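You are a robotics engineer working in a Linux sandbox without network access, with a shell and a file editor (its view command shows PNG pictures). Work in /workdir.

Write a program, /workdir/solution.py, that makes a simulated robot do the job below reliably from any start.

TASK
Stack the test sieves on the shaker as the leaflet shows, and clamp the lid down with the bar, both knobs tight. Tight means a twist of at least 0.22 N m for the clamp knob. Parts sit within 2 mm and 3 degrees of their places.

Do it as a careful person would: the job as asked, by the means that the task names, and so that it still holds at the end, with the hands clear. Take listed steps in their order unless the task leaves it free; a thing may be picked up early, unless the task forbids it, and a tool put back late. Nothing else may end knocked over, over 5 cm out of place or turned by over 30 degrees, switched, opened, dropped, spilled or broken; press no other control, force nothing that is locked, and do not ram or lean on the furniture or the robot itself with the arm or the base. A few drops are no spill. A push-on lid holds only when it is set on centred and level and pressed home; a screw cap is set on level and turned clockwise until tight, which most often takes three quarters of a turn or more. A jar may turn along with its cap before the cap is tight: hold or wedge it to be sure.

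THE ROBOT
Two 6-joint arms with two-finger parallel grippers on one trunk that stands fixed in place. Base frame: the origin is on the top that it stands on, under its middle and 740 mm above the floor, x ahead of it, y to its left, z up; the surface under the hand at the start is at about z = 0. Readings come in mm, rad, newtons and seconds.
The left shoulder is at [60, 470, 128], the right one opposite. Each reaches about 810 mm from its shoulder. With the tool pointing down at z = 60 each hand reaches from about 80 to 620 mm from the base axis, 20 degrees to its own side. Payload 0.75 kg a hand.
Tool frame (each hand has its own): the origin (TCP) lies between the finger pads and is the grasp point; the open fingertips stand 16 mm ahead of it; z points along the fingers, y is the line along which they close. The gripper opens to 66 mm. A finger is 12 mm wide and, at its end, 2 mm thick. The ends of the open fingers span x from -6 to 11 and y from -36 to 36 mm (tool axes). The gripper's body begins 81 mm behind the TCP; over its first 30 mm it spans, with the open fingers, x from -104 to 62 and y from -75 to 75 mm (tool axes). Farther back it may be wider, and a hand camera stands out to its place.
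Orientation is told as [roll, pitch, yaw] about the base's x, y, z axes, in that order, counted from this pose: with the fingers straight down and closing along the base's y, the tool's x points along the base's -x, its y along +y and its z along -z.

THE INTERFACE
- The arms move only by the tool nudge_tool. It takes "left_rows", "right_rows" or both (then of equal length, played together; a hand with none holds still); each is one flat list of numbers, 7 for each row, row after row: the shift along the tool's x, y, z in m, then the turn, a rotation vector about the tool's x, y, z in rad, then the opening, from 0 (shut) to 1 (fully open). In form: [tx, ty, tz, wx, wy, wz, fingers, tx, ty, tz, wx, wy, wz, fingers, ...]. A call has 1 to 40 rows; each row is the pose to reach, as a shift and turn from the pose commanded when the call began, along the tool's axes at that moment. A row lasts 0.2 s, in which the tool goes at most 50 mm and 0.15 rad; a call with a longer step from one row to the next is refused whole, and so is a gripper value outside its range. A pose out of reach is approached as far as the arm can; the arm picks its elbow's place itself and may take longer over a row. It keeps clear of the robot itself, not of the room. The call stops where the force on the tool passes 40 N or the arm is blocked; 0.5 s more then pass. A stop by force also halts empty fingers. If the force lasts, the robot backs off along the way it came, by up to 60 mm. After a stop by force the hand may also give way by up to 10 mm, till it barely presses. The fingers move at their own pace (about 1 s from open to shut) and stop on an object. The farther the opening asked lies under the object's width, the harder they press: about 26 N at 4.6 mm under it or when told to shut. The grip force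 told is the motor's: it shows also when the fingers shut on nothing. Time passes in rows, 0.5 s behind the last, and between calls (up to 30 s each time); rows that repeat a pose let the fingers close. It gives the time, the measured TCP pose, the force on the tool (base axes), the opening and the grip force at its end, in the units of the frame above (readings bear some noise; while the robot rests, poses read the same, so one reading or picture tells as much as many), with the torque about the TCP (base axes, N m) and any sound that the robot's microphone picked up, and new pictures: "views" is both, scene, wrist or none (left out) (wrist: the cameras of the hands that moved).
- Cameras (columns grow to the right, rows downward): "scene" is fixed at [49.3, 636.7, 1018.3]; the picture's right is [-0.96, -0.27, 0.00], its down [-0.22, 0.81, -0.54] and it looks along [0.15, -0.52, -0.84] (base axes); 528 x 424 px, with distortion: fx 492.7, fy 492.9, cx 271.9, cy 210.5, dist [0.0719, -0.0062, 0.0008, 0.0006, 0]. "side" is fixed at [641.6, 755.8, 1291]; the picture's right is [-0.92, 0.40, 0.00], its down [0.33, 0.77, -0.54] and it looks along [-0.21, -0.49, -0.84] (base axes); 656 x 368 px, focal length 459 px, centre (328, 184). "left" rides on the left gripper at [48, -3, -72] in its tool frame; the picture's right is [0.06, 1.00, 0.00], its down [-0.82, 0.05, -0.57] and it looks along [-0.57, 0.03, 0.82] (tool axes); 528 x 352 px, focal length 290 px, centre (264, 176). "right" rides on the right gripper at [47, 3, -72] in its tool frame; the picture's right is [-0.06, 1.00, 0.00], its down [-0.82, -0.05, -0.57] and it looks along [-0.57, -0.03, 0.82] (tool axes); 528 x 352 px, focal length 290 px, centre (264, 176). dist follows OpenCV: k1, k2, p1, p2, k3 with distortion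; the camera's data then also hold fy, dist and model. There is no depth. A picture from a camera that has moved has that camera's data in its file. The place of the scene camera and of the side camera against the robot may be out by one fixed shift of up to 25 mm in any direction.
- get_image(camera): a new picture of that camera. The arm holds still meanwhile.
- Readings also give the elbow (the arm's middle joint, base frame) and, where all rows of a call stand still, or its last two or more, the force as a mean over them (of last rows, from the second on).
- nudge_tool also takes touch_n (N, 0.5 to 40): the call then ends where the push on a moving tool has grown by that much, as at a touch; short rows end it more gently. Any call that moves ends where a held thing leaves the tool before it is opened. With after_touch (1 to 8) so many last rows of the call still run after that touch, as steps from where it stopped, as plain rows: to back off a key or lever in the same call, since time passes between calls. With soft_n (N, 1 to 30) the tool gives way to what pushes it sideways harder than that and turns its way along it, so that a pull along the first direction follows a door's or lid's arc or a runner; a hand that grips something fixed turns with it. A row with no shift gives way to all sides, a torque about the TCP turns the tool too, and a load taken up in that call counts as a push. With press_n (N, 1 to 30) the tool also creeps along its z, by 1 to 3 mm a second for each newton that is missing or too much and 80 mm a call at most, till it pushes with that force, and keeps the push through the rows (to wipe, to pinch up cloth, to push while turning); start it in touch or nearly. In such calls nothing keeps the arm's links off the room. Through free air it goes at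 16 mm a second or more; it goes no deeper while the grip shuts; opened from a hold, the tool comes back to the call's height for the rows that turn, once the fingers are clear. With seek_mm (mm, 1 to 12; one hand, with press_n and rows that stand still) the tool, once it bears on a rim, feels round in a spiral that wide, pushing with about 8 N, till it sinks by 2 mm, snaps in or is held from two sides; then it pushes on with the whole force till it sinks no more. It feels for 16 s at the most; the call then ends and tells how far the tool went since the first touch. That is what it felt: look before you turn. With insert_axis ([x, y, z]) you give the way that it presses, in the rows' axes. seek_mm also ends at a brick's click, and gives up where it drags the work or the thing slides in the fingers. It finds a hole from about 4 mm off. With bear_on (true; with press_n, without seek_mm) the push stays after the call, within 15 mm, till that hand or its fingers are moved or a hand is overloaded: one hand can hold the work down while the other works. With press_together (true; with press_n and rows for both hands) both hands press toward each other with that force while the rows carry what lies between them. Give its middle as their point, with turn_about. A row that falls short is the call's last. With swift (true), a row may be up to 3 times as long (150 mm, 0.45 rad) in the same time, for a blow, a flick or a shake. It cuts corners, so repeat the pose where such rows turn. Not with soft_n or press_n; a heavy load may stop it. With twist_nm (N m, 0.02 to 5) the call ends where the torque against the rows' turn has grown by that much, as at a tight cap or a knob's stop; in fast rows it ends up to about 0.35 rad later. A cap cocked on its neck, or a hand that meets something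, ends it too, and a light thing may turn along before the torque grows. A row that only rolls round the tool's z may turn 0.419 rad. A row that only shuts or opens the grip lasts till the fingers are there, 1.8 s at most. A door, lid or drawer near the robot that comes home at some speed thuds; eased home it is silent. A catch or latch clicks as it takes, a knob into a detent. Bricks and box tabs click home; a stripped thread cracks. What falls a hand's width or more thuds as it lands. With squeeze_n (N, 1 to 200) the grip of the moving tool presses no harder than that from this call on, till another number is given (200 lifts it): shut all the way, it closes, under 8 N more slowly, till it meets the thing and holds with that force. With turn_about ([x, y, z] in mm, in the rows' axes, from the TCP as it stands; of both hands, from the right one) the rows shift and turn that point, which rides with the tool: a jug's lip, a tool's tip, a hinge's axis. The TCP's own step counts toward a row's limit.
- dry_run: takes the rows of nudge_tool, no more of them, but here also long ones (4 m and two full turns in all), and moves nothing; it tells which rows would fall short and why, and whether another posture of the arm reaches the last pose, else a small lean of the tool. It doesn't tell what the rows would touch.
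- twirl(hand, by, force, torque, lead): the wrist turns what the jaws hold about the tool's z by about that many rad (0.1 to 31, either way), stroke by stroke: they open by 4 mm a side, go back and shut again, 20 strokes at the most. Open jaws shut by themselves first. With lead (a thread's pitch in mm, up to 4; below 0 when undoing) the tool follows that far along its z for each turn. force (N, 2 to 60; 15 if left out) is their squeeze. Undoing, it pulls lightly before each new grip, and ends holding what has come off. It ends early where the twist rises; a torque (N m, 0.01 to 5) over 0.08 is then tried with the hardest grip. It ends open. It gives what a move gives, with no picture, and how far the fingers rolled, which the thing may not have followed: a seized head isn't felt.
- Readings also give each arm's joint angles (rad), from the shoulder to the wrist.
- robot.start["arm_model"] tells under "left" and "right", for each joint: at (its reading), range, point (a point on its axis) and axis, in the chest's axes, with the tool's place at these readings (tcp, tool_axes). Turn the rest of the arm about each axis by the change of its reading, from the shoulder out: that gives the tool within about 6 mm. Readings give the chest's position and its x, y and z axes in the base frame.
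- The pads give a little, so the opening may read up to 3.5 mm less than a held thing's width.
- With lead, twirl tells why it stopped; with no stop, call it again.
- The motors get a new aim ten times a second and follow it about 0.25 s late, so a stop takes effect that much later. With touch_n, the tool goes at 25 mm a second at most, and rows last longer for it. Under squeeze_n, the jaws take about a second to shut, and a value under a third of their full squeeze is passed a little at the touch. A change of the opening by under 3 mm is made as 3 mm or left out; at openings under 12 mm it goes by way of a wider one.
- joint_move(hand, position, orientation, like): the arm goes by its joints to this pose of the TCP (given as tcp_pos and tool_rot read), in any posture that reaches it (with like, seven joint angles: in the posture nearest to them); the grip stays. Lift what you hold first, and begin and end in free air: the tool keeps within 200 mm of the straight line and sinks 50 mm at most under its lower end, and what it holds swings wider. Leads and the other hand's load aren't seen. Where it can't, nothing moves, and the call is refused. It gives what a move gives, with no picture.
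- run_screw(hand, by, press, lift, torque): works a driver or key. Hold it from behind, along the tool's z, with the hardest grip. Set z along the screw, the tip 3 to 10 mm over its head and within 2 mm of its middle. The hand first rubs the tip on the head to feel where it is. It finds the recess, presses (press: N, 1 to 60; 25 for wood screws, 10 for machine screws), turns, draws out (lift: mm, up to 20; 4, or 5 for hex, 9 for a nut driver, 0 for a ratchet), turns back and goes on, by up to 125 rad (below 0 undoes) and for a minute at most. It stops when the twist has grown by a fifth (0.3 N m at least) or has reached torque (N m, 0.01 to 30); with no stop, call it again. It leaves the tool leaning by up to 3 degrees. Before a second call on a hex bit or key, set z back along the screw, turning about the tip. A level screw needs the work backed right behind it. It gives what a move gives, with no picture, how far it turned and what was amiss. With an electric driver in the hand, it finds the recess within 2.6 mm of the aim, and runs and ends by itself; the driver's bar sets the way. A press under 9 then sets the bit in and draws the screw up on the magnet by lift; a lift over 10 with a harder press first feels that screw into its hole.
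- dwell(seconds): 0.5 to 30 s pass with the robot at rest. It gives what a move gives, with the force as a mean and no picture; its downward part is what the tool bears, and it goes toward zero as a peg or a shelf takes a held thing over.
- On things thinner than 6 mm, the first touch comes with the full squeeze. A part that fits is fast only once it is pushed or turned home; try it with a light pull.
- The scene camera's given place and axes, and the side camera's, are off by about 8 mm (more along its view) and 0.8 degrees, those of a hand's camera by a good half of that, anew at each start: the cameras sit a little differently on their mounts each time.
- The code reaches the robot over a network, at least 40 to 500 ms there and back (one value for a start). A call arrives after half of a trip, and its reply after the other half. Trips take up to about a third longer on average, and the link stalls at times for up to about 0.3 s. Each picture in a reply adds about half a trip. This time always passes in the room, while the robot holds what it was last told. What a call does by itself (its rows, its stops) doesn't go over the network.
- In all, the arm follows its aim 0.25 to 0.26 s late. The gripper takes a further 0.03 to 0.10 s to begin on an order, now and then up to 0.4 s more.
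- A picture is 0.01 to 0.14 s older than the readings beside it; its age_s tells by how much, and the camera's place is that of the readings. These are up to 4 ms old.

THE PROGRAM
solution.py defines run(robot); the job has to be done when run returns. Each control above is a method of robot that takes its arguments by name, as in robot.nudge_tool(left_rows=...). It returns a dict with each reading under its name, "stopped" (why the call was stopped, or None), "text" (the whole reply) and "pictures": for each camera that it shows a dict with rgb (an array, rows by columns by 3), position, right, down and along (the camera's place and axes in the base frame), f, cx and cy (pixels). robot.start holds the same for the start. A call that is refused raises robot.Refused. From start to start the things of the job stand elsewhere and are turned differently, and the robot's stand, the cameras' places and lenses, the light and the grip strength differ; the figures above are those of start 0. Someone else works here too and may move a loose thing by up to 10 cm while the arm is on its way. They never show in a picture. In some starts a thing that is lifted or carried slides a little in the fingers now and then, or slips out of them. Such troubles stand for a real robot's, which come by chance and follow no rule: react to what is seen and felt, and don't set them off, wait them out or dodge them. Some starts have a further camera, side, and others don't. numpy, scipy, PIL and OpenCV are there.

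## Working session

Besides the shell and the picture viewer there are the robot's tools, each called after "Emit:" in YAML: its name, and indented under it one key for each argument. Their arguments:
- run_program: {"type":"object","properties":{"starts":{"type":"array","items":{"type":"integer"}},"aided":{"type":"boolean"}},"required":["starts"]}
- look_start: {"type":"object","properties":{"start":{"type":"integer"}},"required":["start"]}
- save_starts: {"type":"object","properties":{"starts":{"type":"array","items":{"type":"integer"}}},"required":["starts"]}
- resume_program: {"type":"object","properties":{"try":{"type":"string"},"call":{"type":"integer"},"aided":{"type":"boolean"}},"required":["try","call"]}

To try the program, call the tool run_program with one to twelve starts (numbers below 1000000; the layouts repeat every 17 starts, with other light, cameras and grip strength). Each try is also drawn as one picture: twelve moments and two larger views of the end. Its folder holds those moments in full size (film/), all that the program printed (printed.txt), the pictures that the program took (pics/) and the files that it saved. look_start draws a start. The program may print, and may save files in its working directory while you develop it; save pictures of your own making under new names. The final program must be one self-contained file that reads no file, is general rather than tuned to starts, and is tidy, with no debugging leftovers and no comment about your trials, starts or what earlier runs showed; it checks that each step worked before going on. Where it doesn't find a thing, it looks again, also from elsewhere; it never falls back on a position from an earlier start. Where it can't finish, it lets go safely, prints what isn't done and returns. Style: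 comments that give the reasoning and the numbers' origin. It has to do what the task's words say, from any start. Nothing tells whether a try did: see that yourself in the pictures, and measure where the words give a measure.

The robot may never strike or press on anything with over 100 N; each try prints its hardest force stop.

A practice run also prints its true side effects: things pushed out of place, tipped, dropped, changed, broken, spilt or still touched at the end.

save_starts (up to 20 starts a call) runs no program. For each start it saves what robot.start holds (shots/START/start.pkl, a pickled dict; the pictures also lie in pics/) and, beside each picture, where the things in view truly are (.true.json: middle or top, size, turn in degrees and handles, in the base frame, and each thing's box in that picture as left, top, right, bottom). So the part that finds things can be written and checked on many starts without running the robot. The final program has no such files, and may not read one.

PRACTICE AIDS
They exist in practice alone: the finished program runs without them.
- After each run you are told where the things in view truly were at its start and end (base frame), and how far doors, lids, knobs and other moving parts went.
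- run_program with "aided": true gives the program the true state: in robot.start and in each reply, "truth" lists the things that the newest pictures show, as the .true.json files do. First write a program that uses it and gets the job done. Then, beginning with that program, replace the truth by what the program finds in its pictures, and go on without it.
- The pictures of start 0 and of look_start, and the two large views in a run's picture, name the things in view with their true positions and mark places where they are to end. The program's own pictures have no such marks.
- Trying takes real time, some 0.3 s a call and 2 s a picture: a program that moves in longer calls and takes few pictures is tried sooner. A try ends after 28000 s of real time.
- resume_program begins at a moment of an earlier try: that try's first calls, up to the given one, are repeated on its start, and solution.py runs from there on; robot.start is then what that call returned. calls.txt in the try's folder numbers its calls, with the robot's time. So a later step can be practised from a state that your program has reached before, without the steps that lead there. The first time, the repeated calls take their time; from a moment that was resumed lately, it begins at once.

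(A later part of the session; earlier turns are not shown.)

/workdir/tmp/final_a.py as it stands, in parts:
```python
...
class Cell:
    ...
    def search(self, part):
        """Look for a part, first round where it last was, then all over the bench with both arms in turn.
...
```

```bash
cd /workdir && ls runs/062_start112 runs/062_start112/film | head -50; ls runs/062_start112/pics | wc -l; ls runs/062_start112/pics | tail -8; tail -5 runs/062_start112/calls.txt | cut -c1-300; ls shots | tr '\n' ' '; cat tmp/sum.py
```

```text
runs/062_start112:
calls.txt
film
film.png
pics
printed.txt
solution.py

runs/062_start112/film:
00_0s.png
01_69s.png
02_116s.png
03_206s.png
04_303s.png
05_482s.png
06_669s.png
07_969s.png
08_1142s.png
09_1415s.png
10_1658s.png
11_1946s.png
268
601_left.json
601_left.png
605_left.json
605_left.png
610_left.json
610_left.png
788_left.json
788_left.png
724 1929.0 s nudge_tool
725 1935.4 s nudge_tool
726 1940.0 s nudge_tool
727 1940.2 s get_image
728 1945.4 s nudge_tool
0 1 10 11 12 13 14 15 16 2 3 4 5 6 7 8 9 import sys,glob,re,numpy as np
for d in sorted(glob.glob('/workdir/runs/%s_*'%sys.argv[1])):
    t=open(d+'/say.txt').read()
    off=['%.1f'%np.hypot(*map(float,m.split()[:2])) for m in re.findall(r'OFFSET \[(.*?)\]',t)]
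    tw=[]
    for m in re.findall(r'twists \[(.*?)\]',t,re.S):
        a=np.array(m.split(),float); tw.append('%.2f'%((a[1:]+a[:-1])/2).max() if len(a)>1 else '-')
    sk=len(re.findall('skirt',t)); pu=len(re.findall('pulled',t)); en=len(re.findall('ends',t))
    odd=[l[:110] for l in t.splitlines() if ('!!' in l and 'torque grew' not in l and 'left the tool' not in l) or ('SETBACK' in l and 'slipped' not in l)]
    print(d[-11:],'off',*off,'| twist',*tw,'| nests',sk,'pulls',pu,'ends',en,'plans',t.count('PLAN'),*['\n    '+o for o in odd])
```

View /workdir/runs/062_start112/film.png

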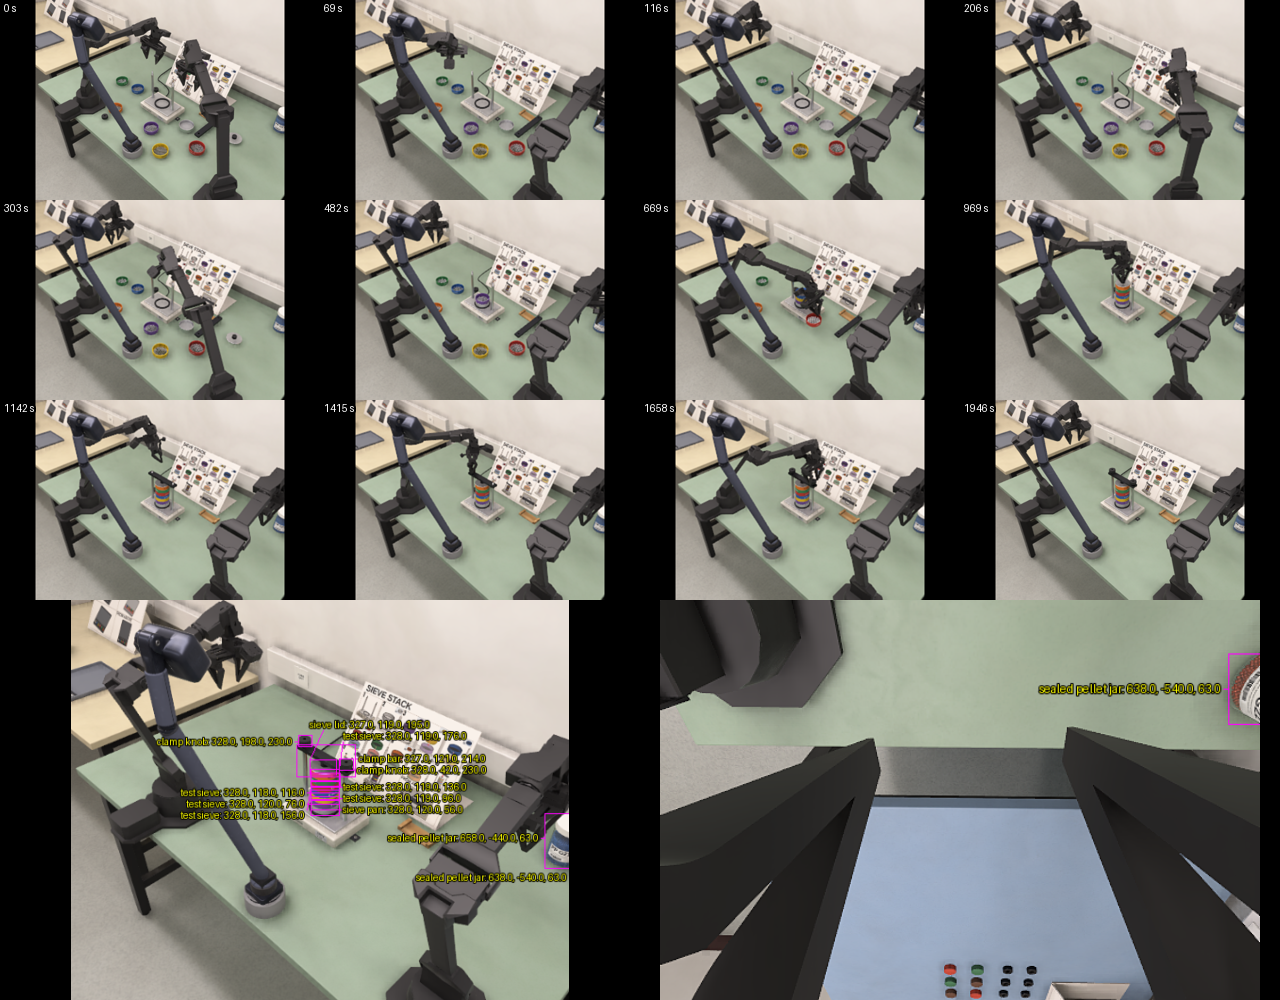

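```bash
cd /workdir && ls dev; cat dev/harness.py; echo ------; cat dev/e17.py; echo ------; cat dev/e18.py; echo -----; for d in runs/05[6-9]* runs/060*; do echo $d; grep -v "share.*iv" $d/say.txt | cut -c1-160 | head -20; done; head -c 600 shots/10/pics/*scene.true.json 2>/dev/null || ls shots/10
```

```text
ba0.py
ba1.py
ba2.py
cal0.py
cal1.py
cal2.py
cal3.py
cal4.py
cal5.py
collect.py
collect_far.py
dims.py
dr.py
dr2.py
e1.py
e10.py
e11.py
e12.py
e13.py
e14.py
e15.py
e16.py
e17.py
e18.py
e2.py
e3.py
e4.py
e5.py
e6.py
e7.py
e8.py
e9.py
e_common.py
ef.py
fr0.py
fr1.py
fr2.py
harness.py
kin.py
lg.sh
lib.py
ov.py
say.sh
sh0.py
shk.py
sub.py
t_det.py
t_det2.py
t_far.py
t_far2.py
t_plan.py
t_shk.py
x0.py
x2.py
x3.py
x4.py

# ---- development harness
import pickle, time, traceback
np.set_printoptions(precision=2, suppress=True, linewidth=220)
NOTES = []; JOB = []
SPY = None
def say(*a):
    a = [round(float(x), 2) if isinstance(x, (float, np.floating)) else x for x in a]
    print('[%d]' % (len(SPY.log) - 1 if SPY else 0), *a, file=open('say.txt', 'a'))
def note(tag, **k):
    NOTES.append((tag, len(SPY.log) - 1 if SPY else 0, k))
def tw(t): return np.r_[t[:3], np.degrees(t[3:])]
class Spy:
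    def __init__(s, robot):
        global SPY
        s.robot = robot; s.start = robot.start; s.Refused = robot.Refused; s.log = [('start', {}, robot.start)]; SPY = s
    def __getattr__(s, name):
        def call(**k):
            o = getattr(s.robot, name)(**k)
            s.log.append((name, k, o))
            odd = [(a, b) for a, b in o.items() if 'reach' in a or 'sound' in a]
            if o.get('stopped') or odd: say('   !!', name, o.get('stopped'), odd)
            return o
        return call
    def save(s):
        L = []
        for n, k, o in s.log:
            o = dict(o)
            if o.get('pictures'):
                o['pictures'] = {c: dict(p, rgb=cv2.imencode('.png', np.asarray(p['rgb']))[1]) for c, p in o['pictures'].items()}
            L.append((n, k, o))
        pickle.dump((L, NOTES), open('log.pkl', 'wb'))
_run = run
def run(robot):
    spy = Spy(robot); t = time.process_time()
    try:
        _run(spy)
    except Exception:
        say(traceback.format_exc()); print(traceback.format_exc().splitlines()[-1])
        if JOB: checkpoint(JOB[0], 'failure')
    finally:
        say('cpu', time.process_time() - t, 'time', spy.log[-1][2].get('time_s')); spy.save()
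import zlib, io, os
class _P(pickle.Pickler):
    def persistent_id(s, o):
        if isinstance(o, Spy): return 'robot'
        if o is UNKNOWN_BENCH: return 'UNKNOWN_BENCH'
        if isinstance(o, type) and globals().get(o.__name__) is o and o.__module__ == Pose.__module__: return o.__name__
        if isinstance(o, (Tones, Overhead)) or isinstance(o, np.ndarray) and o.shape == (352, 528, 3): return 'none'
class _U(pickle.Unpickler):
    def persistent_load(s, p): return SPY if p == 'robot' else None if p == 'none' else globals()[p]
def checkpoint(job, tag=''):
    b = io.BytesIO(); _P(b).dump(job); n = len(SPY.log) - 1
    open('ckpt_%d.z' % n, 'wb').write(zlib.compress(b.getvalue(), 1)); say('checkpoint', tag, n)
def restore(path):
    return _U(io.BytesIO(zlib.decompress(open(path, 'rb').read()))).load()
------
def run(robot):
    job = restore('/workdir/runs/051_start80/ckpt_634.z'); JOB.append(job)
    for a in job.arms: a.read(robot.start)
    job.persist(job.secure, 'no')
    job.withdraw()
------
CK = '/workdir/runs/055_start103/ckpt_278.z'
def run(robot):
    job = restore(CK); JOB.append(job)
    for a in job.arms: a.read(robot.start)
    def truth():
        T = robot.get_image(camera='scene').get('truth') or []
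        say('TRUTH', [tuple(int(v) for v in t['centre']) for t in sorted(T, key=lambda t: t['centre'][2]) if 'sieve' in t['name']])
    off = job.lid_offset(); truth()
    for _ in range(3):
        job.draw_upright(off)
        off = job.lid_offset(); truth()
    job.withdraw()
-----
runs/056_start101
[4] OFFSET [-0.43  0.03  0.  ] abs [-0.21  0.11  0.81] share 0.95 eye [ 10.01   4.81 372.2 ]
[5] TRUTH [(328, 119, 56), (328, 119, 76), (328, 119, 96), (328, 118, 116), (329, 119, 136), (329, 119, 156), (328, 120, 176), (327, 120, 195)]
[5] PLAN lid 24.28 24.28 left tilt 0 to [ -0.43   0.03 182.  ]
[9]   pick lid [ 0.    0.6   0.4   1.08 -0.17 -0.  ] [ -0.43   0.62 182.4 ]
[10]    at [ 0.73  0.63 -0.96 -0.07  0.    0.1 ]
[11]   pick lid [ 0.36 -0.15 -0.13  0.    0.02  0.  ] [ -0.07   0.47 182.28]
[12]    at [-0.61  0.73  1.   -0.17 -0.14  0.05]
[13]    width 22.6 32.8
[14] TRUTH [(328, 119, 56), (328, 119, 76), (328, 119, 96), (328, 118, 116), (329, 119, 136), (329, 119, 156), (328, 120, 176), (328, 120, 195)]
[15] spiral [ 0.74  2.07  0.07 -0.16  0.05 -0.17] aim [1.23 3.13]
[16] TRUTH [(328, 119, 56), (328, 119, 76), (328, 119, 96), (328, 119, 116), (328, 120, 136), (328, 121, 156), (328, 122, 176), (329, 122, 195)]
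[17] spiral [-1.48  0.57  0.42 -0.04 -0.09 -0.19] aim [-2.98  1.08]
[18] TRUTH [(328, 119, 56), (328, 119, 76), (328, 119, 96), (328, 119, 116), (328, 120, 136), (328, 121, 156), (327, 121, 176), (327, 121, 195)]
[19] spiral [-1.33 -2.41  0.28 -0.1   0.08 -0.15] aim [-0.95 -2.82]
[20] TRUTH [(328, 119, 56), (328, 119, 76), (328, 119, 96), (328, 119, 116), (328, 119, 136), (327, 119, 156), (327, 118, 176), (327, 118, 195)]
[21] spiral [ 1.34 -0.96  0.24  0.01  0.07 -0.27] aim [ 2.66 -0.82]
[22] TRUTH [(328, 119, 56), (328, 119, 76), (328, 119, 96), (328, 119, 116), (328, 119, 136), (328, 119, 156), (329, 119, 176), (330, 119, 195)]
[23] spiral [ 0.56  1.51  0.01 -0.04 -0.02 -0.12] aim [0.7 2.5]
[24] TRUTH [(328, 119, 56), (328, 119, 76), (328, 119, 96), (328, 119, 116), (328, 119, 136), (328, 120, 156), (329, 121, 176), (329, 121, 195)]
[25] spiral [-1.52  0.44  0.04 -0.12 -0.07 -0.01] aim [-2.33  0.6 ]
runs/057_start101
[4] OFFSET [-0.35 -0.18  0.  ] abs [-0.12  0.14  0.22] share 0.95 eye [ 10.79   5.57 371.92]
[5] TRUTH [(328, 119, 56), (328, 119, 76), (328, 119, 96), (328, 118, 116), (329, 119, 136), (329, 119, 156), (328, 120, 176), (327, 120, 195)]
[5] PLAN lid 24.28 24.28 left tilt 0 to [ -0.35  -0.18 182.  ]
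[9]   pick lid [ 0.07  0.59  0.33  1.05 -0.2  -0.  ] [ -0.28   0.41 182.33]
[11]    at [ 0.12 -0.02  0.45 -0.14 -0.03  0.01]
[12]   pick lid [-0.32  0.64 -1.11 -0.23  0.52  0.  ] [ -0.6    1.05 181.22]
[14]    at [-0.65 -0.42  0.91 -0.06 -0.14  0.03]
[15]    width 22.6 32.8
[20]   drawn [ 0.22  0.12  0.08 -0.03 -0.04 -0.21]
[26] OFFSET [0.15 0.16 0.  ] abs [ 0.35  0.38 -0.24] share 0.92 eye [ 10.22   4.71 370.69]
[27] TRUTH [(328, 119, 56), (328, 120, 76), (328, 120, 96), (328, 121, 116), (329, 121, 136), (329, 120, 156), (328, 120, 176), (328, 121, 195)]
[27] PLAN lid 24.28 24.28 left tilt 0 to [  0.15   0.16 182.  ]
[31]   pick lid [-0.26  1.33 -0.53  0.74  0.32 -0.  ] [ -0.11   1.49 181.47]
[32]    at [-0.3   0.06  0.31 -0.18  0.08 -0.02]
[33]   pick lid [ 0.62 -0.83  0.97  0.22 -0.46 -0.  ] [  0.51   0.66 182.44]
[34]    at [ 0.42  0.72 -0.67  0.07 -0.05  0.11]
[35]    width 22.6 32.8
[42]   drawn [ 0.03 -0.08  0.68 -0.08 -0.07  0.07]
[48] OFFSET [ 0.5  -0.15  0.  ] abs [0.72 0.01 0.34] share 0.92 eye [ 10.79   5.63 371.36]
[49] TRUTH [(328, 119, 56), (328, 120, 76), (328, 120, 96), (328, 120, 116), (328, 121, 136), (328, 120, 156), (328, 120, 176), (328, 120, 195)]
runs/058_start101
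[4] OFFSET [-0.35 -0.18  0.  ] abs [-0.12  0.14  0.22] share 0.95 eye [ 10.79   5.57 371.92]
[5] TRUTH [(328, 119, 56), (328, 119, 76), (328, 119, 96), (328, 118, 116), (329, 119, 136), (329, 119, 156), (328, 120, 176), (327, 120, 195)]
[5] PLAN lid 24.28 24.28 left tilt 0 to [ -0.35  -0.18 182.  ]
[9]   pick lid [ 0.04  0.64  0.29  1.16 -0.21 -0.  ] [ -0.31   0.46 182.29]
[10]    at [ 0.72  0.5  -0.24 -0.17 -0.07 -0.22]
[11]   pick lid [ 0.2  -0.07  0.07 -0.09 -0.    0.  ] [ -0.11   0.39 182.36]
[12]    at [-0.3   0.53  1.   -0.15 -0.01  0.  ]
[13]    width 22.6 33.0
[20]   drawn [-0.29 -0.03  0.1  -0.05 -0.08  0.13]
[26] OFFSET [-0.11  0.38  0.  ] abs [-0.1   0.41  0.53] share 0.93 eye [  8.42   5.86 373.39]
[27] TRUTH [(328, 119, 56), (328, 120, 76), (328, 120, 96), (328, 121, 116), (328, 120, 136), (328, 120, 156), (328, 121, 176), (328, 120, 195)]
[27] PLAN lid 24.28 24.28 left tilt 0 to [ -0.11   0.38 182.  ]
[31]   pick lid [-0.24  0.76 -0.58  0.89  0.34 -0.  ] [ -0.36   1.15 181.42]
[34]    at [ 0.51 -0.22 -0.4   0.01  0.02  0.11]
[35]   pick lid [ 0.    0.12  0.07  0.04 -0.08 -0.  ] [ -0.36   1.26 181.49]
[36]    at [ 0.48  0.1   0.72 -0.02 -0.13  0.04]
[37]    width 22.6 32.5
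[48]   drawn [ 0.06  0.19  0.07 -0.06 -0.04 -0.03]
[54] OFFSET [0.23 0.12 0.  ] abs [0.39 0.28 0.19] share 0.94 eye [ 11.5    5.41 370.77]
[55] TRUTH [(328, 119, 56), (328, 120, 76), (327, 120, 96), (327, 121, 116), (327, 120, 136), (327, 120, 156), (327, 120, 176), (328, 120, 195)]
runs/059_start94
[5] OFFSET [-1.08  0.03  0.  ] abs [-0.81  0.   -0.72] share 0.83 eye [ 13.53  -6.88 436.06]
[6] TRUTH [(328, 119, 56), (327, 119, 76), (327, 119, 96), (328, 119, 116), (328, 119, 136), (327, 120, 156), (327, 120, 176), (327, 119, 195)]
[6] PLAN lid 24.28 24.28 left tilt 0 to [ -1.08   0.03 182.  ]
[9]   pick lid [-0.36 -0.06 -0.52  0.05  0.51  0.  ] [ -1.44  -0.03 181.48]
[10]    at [-0.4   0.32  0.02 -0.09 -0.03  0.12]
[11]   pick lid [-0.18 -0.25 -0.28  0.07  0.25  0.  ] [ -1.63  -0.28 181.2 ]
[12]    at [ 0.76 -0.23 -0.89  0.   -0.19  0.16]
[13]    width 22.6 33.0
[23]   drawn [ 0.26  0.05  0.32  0.05 -0.2   0.04]
[28] OFFSET [ 0.73 -0.13  0.  ] abs [ 1.05 -0.23 -0.86] share 0.87 eye [ 15.2   -7.32 430.31]
[29] TRUTH [(328, 119, 56), (328, 119, 76), (328, 119, 96), (328, 119, 116), (328, 119, 136), (328, 119, 156), (329, 119, 176), (329, 119, 195)]
[29] PLAN lid 24.28 24.28 left tilt 0 to [  0.73  -0.13 182.  ]
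[32]   pick lid [-0.53  0.15 -0.59  0.15  0.69  0.  ] [  0.2    0.03 181.41]
[33]    at [ 0.12  0.22  1.34 -0.05 -0.25  0.13]
[34]   pick lid [ 0.17  0.21 -0.02  0.02  0.19  0.  ] [  0.37   0.24 181.39]
[35]    at [-0.11  0.16 -0.82 -0.02  0.19  0.02]
[36]    width 22.6 33.1
[42]   drawn [-0.12 -0.21  0.26 -0.13  0.07 -0.08]
[47] OFFSET [0.05 0.37 0.  ] abs [ 0.02  0.69 -1.02] share 0.86 eye [ 13.93  -7.06 433.07]
[48] TRUTH [(328, 119, 56), (328, 120, 76), (329, 120, 96), (329, 120, 116), (329, 120, 136), (329, 120, 156), (329, 119, 176), (328, 120, 195)]
runs/060_start103
[3] OFFSET [0.25 0.3  0.  ] abs [ 0.18  0.22 -0.06] share 0.94 eye [ 11.93  -4.55 369.94]
[4] TRUTH [(328, -29, 56), (328, -29, 76), (328, -30, 96), (328, -31, 116), (328, -31, 136), (327, -31, 156), (328, -30, 176), (328, -30, 195)]
[4] PLAN lid 22.2 22.2 right tilt 10 to [  0.25   0.3  182.  ]
[7]   pick lid [-0.89 -0.7  -1.08 -0.36  0.74  0.  ] [ -0.64  -0.4  180.92]
[8]    at [-0.09  0.97  1.08 -0.03 -0.08 -0.03]
[9]   pick lid [ 0.25 -0.13 -0.23 -0.04  0.08  0.  ] [ -0.39  -0.53 180.69]
[12]    at [-0.29 -0.76 -1.14 -0.06 -0.05  0.04]
[13]    width 22.7 24.2
[24]   drawn [ 0.2   0.18  0.11  0.13 -0.1  -0.08]
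[29] OFFSET [0.35 0.67 0.  ] abs [0.37 0.31 0.05] share 0.94 eye [ 12.13  -6.   373.29]
[30] TRUTH [(328, -29, 56), (328, -30, 76), (328, -30, 96), (328, -30, 116), (328, -30, 136), (328, -30, 156), (328, -31, 176), (328, -30, 195)]
[30] PLAN lid 22.19 22.19 right tilt 10 to [  0.35   0.67 182.  ]
[33]   pick lid [-0.86 -1.09 -1.18 -0.43  0.79  0.  ] [ -0.51  -0.42 180.82]
[34]    at [-0.18  0.09 -0.3  -0.19  0.11 -0.01]
[35]   pick lid [-0.14 -0.17  0.05  0.12  0.12  0.  ] [ -0.65  -0.59 180.87]
[36]    at [-0.31  0.35 -1.45  0.02 -0.05 -0.09]
[37]    width 22.7 24.3
[48]   drawn [ 0.38  0.19  1.21  0.14 -0.23  0.04]
[53] OFFSET [0.48 0.45 0.  ] abs [ 0.79  0.43 -0.22] share 0.94 eye [ 12.45  -5.05 370.79]
[54] TRUTH [(328, -29, 56), (327, -30, 76), (327, -31, 96), (328, -31, 116), (328, -31, 136), (328, -31, 156), (328, -30, 176), (328, -30, 195)]
{"time_s": 0.0, "things": [{"name": "sieve pan", "centre": [308.0, -83.0, 14.0], "size": [81.0, 81.0, 27.0], "yaw": 84.0, "tilt": 0, "foot_top_z": [0.0, 27.0], "box": [314, 236, 344, 266]}, {"name": "test sieve", "centre": [164.0, 41.0, 14.0], "size": [81.0, 81.0, 27.0], "yaw": 145.0, "tilt": 0, "foot_top_z": [0.0, 27.0], "box": [241, 240, 272, 270]}, {"name": "test sieve", "centre": [89.0, -103.0, 14.0], "size": [81.0, 81.0, 27.0], "yaw": 103.0, "tilt": 0, "foot_top_z": [0.0, 27.0], "box": [259, 293, 292, 326]}, {"name": "test sieve", "centre": [346.0, 356.0, 14.0], "size": [81.0, 81.0, 27.0]
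```

```bash
cd /workdir && cat src/f_parts.py | grep -v '#DBG$'
```

```text
# ---------------------------------------------------------------- the parts
# Sizes (mm) are from fits to close hand-camera pictures.  A part's frame lies under its middle, z up.

class Overhead:
    """A picture's tones as seen from straight above, for things about 16 mm over a level."""

    CELL = 2.0

    def __init__(self, view, level=0.0):
        self.view, eye = view, view.camera.p
        reach = min(420, 1.3 * (eye[2] - level))
        middle = eye + np.clip(view.on_plane(view.centre, level) - eye, -0.35 * reach, 0.35 * reach)
        self.grid = flat_grid(middle, reach, self.CELL, level + 16)
        self.uv = view.pixels(self.grid)
        # Seen flatter than 35 degrees, things smear too much for flat templates.
        self.seen = (view.sees(self.uv) & (unit(eye - self.grid)[..., 2] > 0.57)).astype(np.float32)

    def ring(self, tone, inner, outer, least=0.7, unseen=0.0):
        """The mean of a tone over a ring (mm) round each cell, where at least so much of the ring is seen."""
        mean = disc_mean(sample(tone, self.uv), self.seen, inner / self.CELL, outer / self.CELL, least)
        return np.nan_to_num(mean, nan=unseen)

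    def poses(self, score, least):
        return [Pose(self.grid[at] - 16 * UP) for at in peaks_of(score, least, 30 / self.CELL)[:4]]


TILTS = (0, -10, 10, -20, 20, -30, 30)  # of the hand about its closing line, which leaves the pads upright
TIP_CORNERS = np.array([[-3.5, 0, 16], [8.0, 0, 16]])
PAD_MIDDLE, TIP_MIDDLE = np.array([[2.8, 0, 9.0], [2.8, 0, 16.0]])  # of the part of the pads that touches; of its end


def pinches(place, tilts, yaw=0.0, roll=0.0, touch=PAD_MIDDLE):
    """Hand poses at each tilt with a point of the pads over a place and the fingertips' lowest corner at its height."""
    R = hand_axes(yaw, np.radians(tilts), np.radians(roll))
    return Pose(place - np.c_[(R @ touch)[:, :2], (R @ TIP_CORNERS.T)[:, 2].min(1)], R)


def radius_at(height, eye, points):
    """How far from a part's axis the rays from the eye to the points cross a height."""
    return np.linalg.norm((eye + (points - eye) * (height - eye[2]) / (points[:, 2:] - eye[2]))[:, :2], axis=1)


class Part:
    """A loose part.  Its pose is None while it isn't known where it lies."""

    radius = height = 0.0
    thickness = 0.0  # between the pads
    engagement = 0.0  # how far it drops over or into what it is set on
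    seated_within = 4.0  # mm of its place's height: half of what it would stand too high otherwise
    best_tilt = 0  # of the hand that holds it
    turns = np.radians(np.arange(0, 360, 10))  # about its own z, after which it is as before
    lies_at, spread = 0.0, np.array([15, 15, 1.5, 0.006, 0.006, 1e-4])  # its height on the bench; that pose's doubt
    # What a fit has to reach: the share of its edges found, the agreement of its faces, the bare bench round it.
    # Each lies between what the part itself gives and what the leaflet's drawings or other parts give.
    proof = (0.0, 0.0, 0.0)

    def __init__(self, name):
        self.name, self.pose, self.placed = name, None, False
        self.last_seen, self.askew = None, False  # askew: it has fallen or is cocked, and may lie anyhow
        self.strictness = 1.0  # the part of the proof that is asked for
        self.cramped = False  # it lies hard by something, or at the end of an arm's reach

    def lose(self, last_seen, askew=False):
        self.pose, self.placed, self.last_seen, self.askew = None, False, last_seen, askew or self.askew

    @property
    def opening(self):
        """How far the pads open for it; at the least, what the hand's place is unsure by, twice on either side."""
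        return self.thickness + (9 if self.cramped else 20)

    def likeness(self, view):
        return None

    def fit(self, view, guess, spread, within, starts=(None,)):
        """Its best pose in the picture, looked for within so many mm of the guess, or of each of other starts."""
        pixel = np.linalg.norm(guess.p - view.camera.p) / view.f
        reach = np.clip(within / pixel, 3, 24)
        reaches, likeness = np.geomspace(reach, 2, 3 + int(reach / 4)), self.likeness(view)
        # Small features show where a pixel is under 0.6 mm.  The guess decides, so all starts are scored alike.
        shape = partial(self.edges, near=bool(pixel < 0.6))
        return best_of(fit_shape(view, shape, guess, spread, reaches, likeness, start) for start in starts)

    def fit_askew(self, view, guess, tilt):
        """Its pose about a guess, where it may be off its level, and tipped any way by about tilt (rad)."""
        spread = np.r_[self.spread[:2], 40 * tilt, tilt, tilt, self.spread[5]]
        tipped = [guess.moved(tilt * np.r_[20 * out + 30 * UP, along]) for _, along, out in zip(*circle(1, 0, 6))]
        return best_of(self.fit(view, guess, spread, within, [guess] + tipped) for within in (2.5, 6))

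    def fit_lying(self, view, guess):
        """Its pose about a guess: on the bench or, if it may be askew and that fits clearly better, tipped."""
        # Heights from afar are vague, so they are not carried over.
        lying = Pose(guess.p * [1, 1, 0] + self.lies_at * UP, turn(2, guess.yaw()))
        starts = [guess] + [lying.shifted(by * UP) for by in {-self.lies_at, self.lies_at}]
        flat = best_of(self.fit(view, lying, self.spread, within, starts) for within in (3, 9))
        tipped = self.askew and self.fit_askew(view, guess, 0.15)
        fit = tipped if tipped and tipped.score > 1.15 * flat.score else flat
        if fit.pose.p[2] < -3:  # deeper under the bench than the calibration errs: it is nearer on that line of sight
            fit.pose = Pose(view.on_plane(view.pixels(fit.pose.p), -3), fit.pose.R)
        return fit

    def fits_in(self, view, levels):
        """Its poses wherever the picture shows something like it: on the bench or, if it fell, at any of the levels."""
        levels = [level for level in levels if level < view.camera.p[2] - 80 and self.askew]
        guesses = [guess for level in {0, *levels} for guess in self.candidates(view.overhead(level))]
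        # On the shaker it has no bare bench round it to stand out from, so its last place counts as a guess too.
        return [self.fit_lying(view, guess) for guess in guesses + [self.last_seen] * self.askew]

    def agreement(self, view, pose):
        """How well (0 to 1) the worst of its faces in view shows the tone that it would have at this pose."""
        shown = (view.mean_at(tone, pose(points), None) for points, tone in self.faces(view))
        return min((value for value in shown if value is not None), default=0.0)

    def bench_round(self, view, pose):
        """The share of bare bench just outside its outline."""
        edges = self.edges(pose.inverse()(view.camera.p[None])[0], near=False)
        return view.mean_at(view.tones.bare, pose(edges.points + 9 * edges.out)[:edges.first_run])

    def proven(self, view, fit, new=False):
        """Whether the fit shows this part.  Less will do where it is expected; elsewhere it also has to stand free."""
        in_view, share, agreement, bench = (self.strictness * np.array([0.75, *self.proof]) if new else
                                            (0.4, 0.8 * self.proof[0], 0.7 * self.proof[1], -1))
        return (fit.in_view > in_view and fit.share > share and self.agreement(view, fit.pose) > agreement
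                and (self.askew or self.bench_round(view, fit.pose) > bench))

    def stretches(self):
        """Grasps for where the wrist can't get over it.  At steeper ones, the hand's body would meet the bench."""
        return self.grasps((-50, -40, 40))

    def pinched(self, hold):
        """Where the closing pads push it, from this pose in the tool's frame."""
        return hold.shifted([0, -hold(np.array([[0, 0, self.height - 5]]))[0, 1], 0])

    def footprint(self):
        return np.vstack([circle(share * self.radius, 0, 12)[0] for share in (0.4, 0.85)])

    def balls(self):
        """Balls (x, y, z, radius) that fill it."""
        return np.c_[circle(self.radius - 12, self.height / 2, 10)[0], np.full(10, self.height / 2)]

    def solids(self):
        axis = self.pose.R[:, 2]
        middle = self.pose.p + axis * self.height / 2
        flat, aslant = abs(axis[2]), np.hypot(*axis[:2])
        return [Prism(middle, middle[2] + flat * self.height / 2 + aslant * self.radius, self.radius + aslant * 3)]


class Dish(Part):
    """The pan or a sieve: a 20 mm wall on a tapered skirt that drops into the one below."""

    radius, inner, height, thickness, engagement = 40.2, 38.1, 27.0, 2.5, 7.0
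    floor_radius, floor = 34.0, 8.6
    pinch_radius = 38.6  # a little inside the wall's middle, for the inner pad bridges its curve
    seated_within = 2.2  # resting on the rim below, a dish is 4 mm too high and leans by 6 degrees or more
    best_tilt = 20  # with the camera raised by this, the whole rim is in the picture

    def inside(self, eye, radius, height, cue, count):
        """As much of a circle down inside it as shows over the rim and past the ledge round the floor."""
        points, along, out = circle(radius, height, count)
        shows = radius_at(self.height, eye, points) < self.inner - 1.5
        shows &= (height >= self.floor) | (radius_at(self.floor, eye, points) < self.floor_radius - 1)
        return points[shows], along[shows], -out[shows], cue

    def grasps(self):
        # It is wider than the hand opens, so its wall is pinched, with the tips 4 mm over the mesh.
        return joined([pinches(np.array([0, side * self.pinch_radius, 14.0]), TILTS) for side in (-1, 1)])

    def stretches(self):
        # The hand leans out over the near wall, and the closing pads swing the far side up.
        return joined([pinches(np.array([0, side * self.pinch_radius, 16.0]), [0], roll=-side * lean, touch=TIP_MIDDLE)
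                       for side in (-1, 1) for lean in (25, 36, 47)])

    def pinched(self, hold):
        axis = hold.R[:, 2]
        hold = Pose(TIP_MIDDLE, turn(0, np.arctan(axis[1] / axis[2]))) @ hold.shifted(-TIP_MIDDLE)
        x, y, _ = hold(np.array([[0, 0, self.height - 6]]))[0]
        return hold.shifted([PAD_MIDDLE[0] - x, np.sign(y) * self.pinch_radius - y, 0])


class Pan(Dish):
    proof = (0.78, 0.65, 0.5)

    def edges(self, eye, near):
        # Its polished outside mirrors the bench, so only the rim shows and, from close by, the floor.
        return Edges((*circle(self.radius, self.height, 96), ANY), (*circle(self.inner, self.height, 60 * near), ANY),
                     self.inside(eye, self.floor_radius, self.floor, ANY, 60 * near))

    def faces(self, view):
        # Its rim tells it from a sieve, and its middle from the lid, whose knob may look pale under a lamp.
        pale = view.tones.pale
        tones = {7: pale * (1 - 0.7 * view.tones.black), 20: pale, 30: pale, 37: pale}
        return [(circle(radius, self.height, 24)[0], tone) for radius, tone in tones.items()]

    def candidates(self, overhead):
        tones = overhead.view.tones
        score = (overhead.ring(tones.pale, 0, 34) - 2 * overhead.ring(tones.dark, 0, 18)
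                 - overhead.ring(1 - tones.bare, 48, 58, 0.4, 1))
        return overhead.poses(score, 0.35)


class Sieve(Dish):
    proof = (0.33, 0.42, 0.3)

    def __init__(self, name, hue, saturation):
        super().__init__(name + " sieve")
        self.hue, self.saturation = hue, saturation

    def likeness(self, view):
        return view.tones.hued(self.hue, self.saturation)

    def edges(self, eye, near):
        # Where the glossy outside faces the eye, it shows now the paint and now the bench: leave that out.
        points, along, out = circle(self.radius, self.height, 96)
        away = out @ eye < self.radius + 0.05 * eye[2]
        lip = circle(self.inner, self.height, 96)
        behind = radius_at(self.floor, eye, lip[0])
        over_mesh, over_wall = behind < self.floor_radius - 1, behind > self.inner + 2
        # From close by, the mesh's edge shows, the corner behind the ledge, and through the mesh the skirt's foot.
        within = (self.floor_radius, self.floor, COLOUR), (37.1, 10, ANY), (33.6, 0.3, ANY)
        return Edges((points[away], along[away], out[away], COLOUR),
                     (lip[0][over_mesh], lip[1][over_mesh], -lip[2][over_mesh], COLOUR),
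                     (*(each[over_wall][::2] for each in lip), DARK),
                     *(self.inside(eye, *each, 60 * near) for each in within))

    def faces(self, view):
        paint = self.likeness(view)
        # From afar the rim is a pixel wide and blurred: take the best of the pixels about it.
        return [(circle(38.7, self.height, 36)[0], cv2.dilate(paint, np.ones((3, 3), np.uint8))),
                (circle(12, 17, 12)[0], 1 - paint)]

    def candidates(self, overhead):
        paint = self.likeness(overhead.view)
        rim, within, outside = (overhead.ring(paint, *ring) for ring in ((35, 42, 0.55), (0, 20, 0.3), (56, 62, 0.3)))
        return overhead.poses(rim - within - outside, 0.22)


class Lid(Part):
    radius, height, thickness, engagement, disc_top = 40.0, 26.0, 24.0, 7.0, 10.0
    seated_within, proof = Dish.seated_within, (0.7, 0.65, 0.6)

    def grasps(self, tilts=TILTS):
        return pinches((self.disc_top + 3) * UP, tilts)

    def edges(self, eye, near):
        points, along, out, cue = drum_outline(eye, self.radius, 8.5, 9.5, ANY, 96)
        clear = ~behind_column(eye, points, (0, 0), self.thickness / 2 + 1, self.height + 1)
        return Edges((points[clear], along[clear], out[clear], cue),
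                     drum_outline(eye, self.thickness / 2, self.disc_top, self.height, DARK, 36))

    def faces(self, view):
        return [(circle(32, self.disc_top, 24)[0], view.tones.pale), (circle(7, self.height, 12)[0], view.tones.black)]

    def candidates(self, overhead):
        tones = overhead.view.tones
        score = (np.minimum(overhead.ring(tones.pale, 20, 34), overhead.ring(tones.black, 0, 10))
                 - overhead.ring(1 - tones.bare, 48, 58, 0.4, 1))
        return overhead.poses(score, 0.3)


class Knob(Part):
    radius, height, thickness, boss, bore = 17.8, 20.0, 36.0, 6.0, 4.2
    engagement = 4.0  # it drops 1 mm only, but is kept higher: a brush against the stud cocks it in the fingers
    proof = (0.76, 0.5, 0.6)
    turned = 0.0  # rad that the hand has given it since it was set on its stud

    def grasps(self, tilts=TILTS):
        return pinches((self.boss + 1) * UP, tilts, touch=PAD_MIDDLE * UP)  # on the wrist's axis, to be turned by it

    def edges(self, eye, near):
        # From close by its bore shows, which still places it where its outline is lost against the black bar.
        return Edges(drum_outline(eye, self.radius, self.boss, self.height, DARK, 60),
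                     (*circle(self.bore, self.height, 36 * near), ANY))

    def faces(self, view):
        return [(circle(radius, self.height, 16)[0], view.tones.black) for radius in (8, 14)]

    def candidates(self, overhead):
        tones = overhead.view.tones
        score = (np.minimum(overhead.ring(tones.black, 0, 16), overhead.ring(tones.bare, 26, 34, 0.5))
                 - overhead.ring(tones.black, 24, 30, 0.5))
        return overhead.poses(score, 0.45)


class Bar(Part):
    """It lies along its own y, as it does on the posts."""

    half, height, hole = (15.0, 95.0), 12.0, 5.0
    radius, thickness, engagement = half[0], 2 * half[0], STUD_TOP - POST_SHOULDER
    turns = np.array([0, np.pi])
    lies_at, spread = 7.0, np.array([15, 15, 7, 0.06, 0.06, 0.1])  # it may lie on its rest, or lean on it
    proof = (0.8, 0.4, 0.3)

    def grasps(self, tilts=TILTS):
        # Off the bench its height is less sure, but there is room for the fingertips to go deeper.
        depth, places = 2.5 if self.pose.p[2] < 4 else 0.5, (0, -30, 30) if self.cramped else (0,)
        return joined([pinches(np.array([0, y, depth]), tilts, np.pi / 2) for y in places])

    def edges(self, eye, near):
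        runs = []
        for axis, count in ((0, 48), (1, 14)):
            for side in (-1, 1):
                out, along = side * np.eye(3)[axis], np.eye(3)[1 - axis]
                line = out * self.half[axis] + np.linspace(-0.95, 0.95, count)[:, None] * along * self.half[1 - axis]
                runs.append((line + (0 if out @ eye > self.half[axis] else self.height) * UP, along, out, BLACK))
        holes = [(*circle(self.hole, self.height, 16 * near, (0, y)), ANY) for y in (-POST_Y, POST_Y)]
        return Edges(*runs, *holes)

    def faces(self, view):
        dark, green = view.tones.dark, view.tones.green
        on, off = np.maximum(dark, 0.6 * (1 - green)), 1 - dark * (1 - green)  # under a lamp it is pale, but not green
        # Lines across it, just inside and outside its ends, show whether it has been pushed lengthwise.
        lines = [((x, -88), (x, 88), on) for x in (-9, 9)]
        lines += [((-9, side * y), (9, side * y), tone) for side in (-1, 1) for y, tone in ((89, on), (112, off))]
        return [(np.linspace([*first, self.height], [*last, self.height], 30), tone) for first, last, tone in lines]

    def candidates(self, overhead):
        dark, seen = sample(overhead.view.tones.dark, overhead.uv)[::2, ::2].copy(), overhead.seen[::2, ::2].copy()
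        x, y = np.meshgrid(*[np.arange(-112, 113, 2 * overhead.CELL)] * 2, indexing="ij")
        yaws, scores = np.radians(np.arange(0, 180, 6)), []
        for yaw in yaws:
            across, along = np.abs(np.cos(yaw) * x + np.sin(yaw) * y), np.abs(np.cos(yaw) * y - np.sin(yaw) * x)
            on, beside, beyond = (masked_mean(dark, seen, kernel, least) for kernel, least in (
                ((across < 13) & (along < 93), 0.7), ((np.abs(across - 30) < 6) & (along < 93), 0.4),
                ((across < 13) & (np.abs(along - 106) < 6), 0.25)))
            scores.append(np.nan_to_num(on - beside - 0.3 * beyond))
        return [Pose(overhead.grid[::2, ::2][at] - 10 * UP, turn(2, yaws[np.argmax(scores, 0)[at]]))
                for at in peaks_of(np.max(scores, 0), 0.6, 12)[:3]]

    def footprint(self):
        return np.array([[x, y, 0] for x in (-12, 12) for y in np.linspace(-90, 90, 13)])

    def balls(self):
        return np.array([[x, y, 6, 8] for x in (-8, 8) for y in np.linspace(-88, 88, 11)])

    def solids(self):
        ends = self.pose(np.array([[0, side * self.half[1], self.height] for side in (-1, 1)]))[:, 2]
        return [Prism(self.pose.p, ends.max(), half=self.half, yaw=self.pose.yaw(), low=ends.min() - self.height)]


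# The leaflet's order from the pan up, finest mesh first, with the hue (degrees) and
# saturation of each sieve's paint as Tones counts them.
SIEVE_PAINTS = {"purple": (-64, 0.55), "yellow": (76, 1.0), "blue": (-111, 0.8), "red": (33, 1.1),
                "green": (163, 0.55), "orange": (52, 1.1)}


# ---------------------------------------------------------------- the bench's map

class BenchMap:
    """Where pictures have shown bare bench, and from that, what else stands on it."""

    def __init__(self):
        self.grid = flat_grid((0, 0), MAP_HALF, MAP_CELL, 0)
        self.bare, self.pale, self.seen = np.zeros((3,) + self.grid.shape[:2], np.float32)
        self.explained = np.zeros(self.seen.shape, bool)  # by the robot, the shaker, or a part that lies or lay there

    def shown(self, view):
        """The cells that the picture shows from well above, and their pixels."""
        eye, uv = view.camera.p, view.pixels(self.grid)
        seen = view.sees(uv) & (unit(eye - self.grid)[..., 2] > 0.55)
        for y in (-POST_Y, POST_Y):  # the polished posts mirror the bench and would pass for it
            seen[seen] = ~behind_column(eye, self.grid[seen], (0, y), POST_RADIUS + 2, STUD_TOP)
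        return seen, uv

    def add(self, view):
        seen, uv = self.shown(view)
        # Seen past a tall thing from one side, a cell is bare though that thing hides it from another.
        self.bare = np.maximum(self.bare, seen * cv2.blur(sample(view.tones.bare, uv), (3, 3)))
        self.pale += seen * sample(view.tones.pale, uv)
        self.seen += seen

    def explain(self, solids, within):
        self.explained |= gaps(self.grid + 5 * UP, solids) < within

    def leaflet(self):
        """The Tent whose front foot best parts bare bench from paper, with bare bench at its ends; or None."""
        seen = ((self.seen > 0) & ~(self.explained & (self.bare < 0.5))).astype(np.float32)
        paper = (self.pale / np.maximum(self.seen, 1) * (1 - self.bare)).astype(np.float32)
        x, y = np.meshgrid(*[np.arange(-260, 261, MAP_CELL)] * 2, indexing="ij")
        best, tent = 0.0, None
        for yaw in np.radians(np.arange(-24, 25, 2)):
            back = np.cos(yaw) * x + np.sin(yaw) * y
            along = np.abs(np.cos(yaw) * y - np.sin(yaw) * x) - Tent.half_length
            before = masked_mean(self.bare, seen, (np.abs(back + 10) < 10) & (along < 0), 0.2)
            behind = masked_mean(paper - self.bare, seen, (np.abs(back - 12) < 12) & (along < 0), 0.2)
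            beside = masked_mean(self.bare, seen, (np.abs(back - 20) < 20) & (np.abs(along - 15) < 15), 0.2)
            score = np.nan_to_num(before + behind + np.nan_to_num(beside) - 1.7)
            at = np.unravel_index(score.argmax(), score.shape)
            if score[at] > best:
                best, tent = score[at], Tent(Pose(self.grid[at], turn(2, yaw)))
        return tent

    def furniture(self):
        """The leaflet, and any other unexplained thing of a jar's breadth, which is taken to be as tall as it."""
        tent = self.leaflet()
        strange = (self.seen > 0) & (self.bare < 0.5) & ~self.explained
        if tent:
            strange &= gaps(self.grid, [tent]) > 40
        # A 65 mm disc fits into a jar, but not into the bar's flat rest or the cable.
        strange = cv2.morphologyEx(strange.astype(np.uint8), cv2.MORPH_OPEN, disc(13))
        return [Patches(strange > 0, Tent.top)] + ([tent] if tent else [])
```

```bash
cd /workdir && cat > tmp/insp.py <<'E'
import sys,glob,re,numpy as np
for d in sorted(sum([glob.glob('/workdir/runs/%s_*'%a) for a in sys.argv[1:]],[])):
    rows=[];arm=None;off=None;ab=[]
    for l in open(d+'/say.txt'):
        m=re.search(r'PLAN (\w+).* (left|right) tilt (\S+) to \[(.*)\]',l)
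        if m: arm=m.group(2)[0]; to=np.array(m.group(4).split(),float)
        m=re.search(r'  off \[(.*?)\]',l)
        if m: off=np.array(m.group(1).split(),float)
        m=re.search(r'inspect (\w+).*?\[(.*?)\]',l)
        if m and m.group(1) not in('bar','knob') and to[2]>10:
            v=np.array(m.group(2).split(),float); rows.append('%s %4.1f %4.1f/%4.1f %4.1f'%(arm,off[0],off[1],v[0],v[1]))
        m=re.search(r'OFFSET \[(.*?)\] abs \[(.*?)\]',l)
        if m: ab.append('%.1f %.1f'%tuple(map(float,m.group(1).split()[:2])))
    print(d[-7:],'|'.join(rows),'>>',ab[0])
E
python tmp/insp.py 053 054 055 061
```

```text
start87 l -0.1  0.0/-0.6  0.4|l  0.2 -0.7/ 0.1 -0.9|r  0.1 -0.7/-0.4 -0.6|l -0.5 -0.6/ 0.1 -0.9|r  0.3 -0.7/ 0.1 -0.6|l  0.1  0.1/ 0.0  0.1|l  0.1 -0.4/ 0.3 -0.3|r  0.5  0.3/ 0.1  0.3 >> -0.2 1.1
start88 l  0.8  0.1/ 0.1 -0.1|l -0.3  0.0/-0.1  0.0|l -0.3 -0.2/-0.7  0.1|l  0.3 -0.8/ 0.1 -0.7|l -0.1  0.6/-0.6  0.7|l -0.8 -0.3/-0.8  0.2|l  0.2 -0.3/ 0.9 -0.9|l  0.5 -0.6/-0.3  1.0 >> -0.6 0.5
start89 r  0.6 -0.5/-0.2 -0.2|r  0.2  0.5/-0.2  0.5|r -0.3 -0.3/-0.1 -0.3|l  0.8 -0.3/ 0.4  0.1|r -0.8 -0.4/-0.6 -0.2|l -0.7  0.4/-1.1  0.8|l -0.4  0.1/-0.4  0.4|r -0.4 -0.3/-1.4 -0.7 >> -1.0 0.0
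start91 l  0.4 -0.5/-0.3 -0.3|l  0.4 -0.7/ 0.4 -0.8|r -0.0  0.3/-0.0 -0.4|l  0.1  0.3/-0.0  0.3|l -0.4  0.3/-0.5  0.1|l  0.1  0.2/-0.0 -0.0|l  0.6 -0.2/ 0.7 -0.2|l  0.5 -0.6/ 0.2  0.2 >> 0.3 -0.1
start92 l -0.0 -0.6/-0.5 -0.5|l  0.5 -0.1/ 0.3 -0.1|r  0.7  0.3/ 0.7  0.4|l  0.5 -0.2/ 0.1 -0.6|l -0.5 -0.2/-0.6 -0.3|l  0.1 -0.5/-0.1 -0.5|l -0.1 -0.1/-0.2 -0.2|l -0.2  0.2/ 0.0  0.2 >> -0.1 0.4
start93 r -0.5  0.1/-0.3 -0.2|l -0.5  0.3/-0.2  0.0|r  0.1 -0.3/ 0.0  0.0|l  0.1 -0.2/ 0.1  0.1|r -0.5  0.1/-0.4  0.5|l  0.4  0.3/ 0.6 -0.1|l -0.5 -0.3/-1.3  0.9|r  0.6  0.2/ 0.3 -0.0 >> 0.2 -0.3
start94 r  0.5  0.3/-0.1  0.1|l  0.6 -0.5/-0.1 -0.6|l  0.1  0.1/-0.5  0.2|l  0.2 -0.3/-0.3 -0.6|l -0.4 -0.2/-0.2 -0.2|l -0.8 -0.1/-0.8  0.1|l -0.1  0.3/-0.1  0.2|l -0.4 -0.3/-0.9 -0.2 >> -1.1 -0.0
start95 l -0.5 -0.3/ 0.1 -0.3|l  0.3 -0.8/ 0.2 -0.2|r -0.2  0.8/-0.0  0.9|l  0.3 -0.3/ 0.2  0.1|l -0.4 -0.7/-0.6 -0.5|l -0.8  0.1/-0.9  0.5|l  0.1  0.2/-0.1  0.5|l -0.3 -0.1/-0.5  0.1 >> -0.2 0.5
start96 l -0.1 -0.2/ 0.2  0.3|l -0.0 -0.6/-0.4 -0.6|r  0.7  0.3/ 0.5  0.4|l -0.7  0.3/-0.9  0.5|r  0.3  0.1/ 0.0  0.3|l -0.4  0.1/-0.6  0.0|l -0.4  0.3/-0.5  0.2|r -0.5  0.5/-0.5  0.3 >> -0.5 0.6
start97 r  0.0  0.6/ 0.0  0.2|l  0.2 -0.9/ 0.1 -1.1|r  0.2  0.6/-0.2 -0.5|l -0.2  0.2/ 0.2  0.1|r -0.3 -0.2/-0.6 -0.2|l  0.3 -0.5/ 0.1 -0.8|l -0.8 -0.2/-0.5  0.1|r  0.2  0.7/ 0.1  0.4 >> 0.5 1.8
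start98 l -0.3  0.8/ 0.3  0.7|l -0.0 -0.1/-0.1 -0.2|r  0.6 -0.1/-0.2 -1.1|l  0.4 -0.8/ 0.3 -0.6|l -0.7  0.4/-0.3 -0.6|l -0.8 -0.4/-1.0 -0.1|l  0.2 -0.3/ 0.2 -0.5|l  0.1 -0.0/ 0.3  0.6 >> 0.3 0.3
start99 r  0.4  0.8/-0.1  0.3|l  0.2 -0.7/ 0.1 -0.9|r  0.7  0.3/ 0.8  0.8|l  0.7 -0.5/ 0.4 -0.4|r -0.4 -0.3/-0.3  0.1|l -0.5  0.4/-0.9  0.3|l -0.3 -0.4/-0.4 -0.7|r  0.2  0.5/-0.0  0.4 >> 0.5 1.0
tart100 r  0.6  0.0/-0.4 -0.1|l -0.4 -0.6/-0.4 -0.2|r -0.4  0.1/-0.2  0.2|l -0.1  0.1/-0.4  0.5|r -0.3  0.6/-0.3  0.4|l  0.5  0.1/ 0.5  0.1|l  0.8  0.3/ 0.3  0.4|r  0.0 -0.1/-0.8 -0.2 >> -0.6 0.2
tart101 l -0.3 -0.5/ 0.4 -0.1|l  0.5  0.1/ 0.6 -0.0|l  0.3  0.2/ 0.0  0.1|l  0.4 -0.5/ 0.3 -0.8|l  0.4 -0.4/ 0.8 -0.9|l  0.5 -0.2/ 0.4 -0.1|l  0.8 -0.0/ 0.7 -0.3|l  0.1  0.3/-0.2  0.6 >> -0.4 0.0
tart102 r -0.2  0.3/-0.3  0.8|l  0.2 -0.6/ 0.2 -0.4|r  0.1 -0.3/ 0.2 -0.8|l -0.3  0.8/-0.5  0.7|r -0.2  0.2/ 0.2  0.2|l -0.3 -0.0/-0.4  0.1|r  0.5  0.4/ 0.4  0.3|r -0.5 -0.6/-0.6 -0.9 >> -0.8 0.2
tart103 r  0.1  0.5/-0.7  0.3|r -0.7 -0.5/-0.4  0.2|r -0.7  0.4/-1.0  0.6|l  0.0  0.1/ 0.3 -0.2|r -0.3  0.2/-0.2  0.4|l  0.0 -0.8/-0.2 -0.8|l -0.1 -0.3/ 0.3 -0.2|r -0.6 -0.6/-0.6 -0.4 >> 0.2 0.0
tart104 l -0.1 -0.5/-0.0  0.0|l  0.0 -0.6/-0.2 -0.5|r  0.4  0.2/ 0.1  0.2|l -0.2 -0.1/-0.1  0.1|r  0.8 -0.1/ 0.6  0.1|l  0.4 -0.2/ 0.4 -0.4|l  0.4 -0.5/-0.1 -0.5|r  0.1 -0.1/-0.2 -0.1 >> -0.6 1.2
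tart105 l -0.4 -0.5/ 0.8 -0.1|l  0.2 -0.2/ 0.0 -0.2|l  0.2 -0.6/ 0.0 -0.4|l  0.0 -0.5/-0.3 -0.4|l -0.5  0.1/-0.4 -0.1|l  0.1 -0.8/ 0.1 -0.8|l -0.6 -0.2/-0.5 -0.3|l -0.1  0.4/-1.1  0.6 >> -0.6 0.8
tart106 r  0.4 -0.6/-0.3 -0.5|r -0.2 -0.1/-0.4 -0.0|r  0.1 -0.1/ 0.0  0.0|l  0.2 -0.2/ 0.3  0.4|r  0.1 -0.1/ 0.5  0.2|l  0.1  0.3/-0.1  0.5|l  0.6  0.0/ 0.4  0.5|r -0.2 -0.4/-0.8 -0.8 >> -0.9 -0.4
tart107 r  0.3  0.1/-0.1  0.5|l -0.3  0.6/ 0.0  0.2|r  0.4  0.4/-0.1  0.4|l  0.8 -0.2/ 0.5  0.5|r -0.1  0.4/-0.3  0.5|l -0.1 -0.1/-0.1  0.1|r  0.1  0.1/ 0.7  0.0|r  0.1 -0.7/ 0.3 -1.1 >> 0.4 0.4
tart108 l  0.6 -0.4/-0.2 -0.2|l  0.8 -0.3/ 0.8 -0.1|r  0.5  0.8/ 0.6  0.9|l  0.6 -0.8/ 1.1 -0.4|l -0.9  0.2/-1.3  0.2|l  0.3 -0.7/ 0.8 -0.9|l  0.1 -0.5/-0.1 -0.5|l  0.5  0.2/-0.4  1.3 >> -0.3 1.2
tart109 l  0.2 -0.3/ 0.7 -0.0|l  0.5 -0.4/ 0.7 -0.3|r  0.3 -0.2/ 0.6 -0.1|l -0.2  0.4/-0.5  0.5|l -0.0  0.7/-0.2  1.0|l  0.1  0.2/-0.1  0.5|l -0.3 -0.3/ 0.5 -0.4|l -0.6  0.4/-0.5  0.4 >> -0.8 0.9
tart110 r -0.4 -0.5/-0.2 -0.6|l -0.6  0.3/-0.3 -0.1|r -0.0 -0.5/-0.1 -0.3|l  0.2 -0.1/ 0.1  0.1|r  0.8 -0.3/ 0.6 -0.2|l  0.6  0.1/ 0.3  0.5|l -0.5 -0.4/-0.9  0.6|r -0.6  0.5/-0.4 -0.0 >> -1.0 0.4
tart111 r  0.3 -0.1/-0.2 -0.0|l  0.1 -0.4/ 0.8 -0.4|l  0.5 -0.6/ 0.6  0.2|l  0.2 -0.4/ 0.4 -0.3|l -0.6 -0.5/-0.4 -0.6|l  0.3 -0.1/ 0.1 -0.2|l  0.7 -0.6/ 0.4 -0.5|l  0.5  0.4/-0.4  0.7 >> -1.3 1.1
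```

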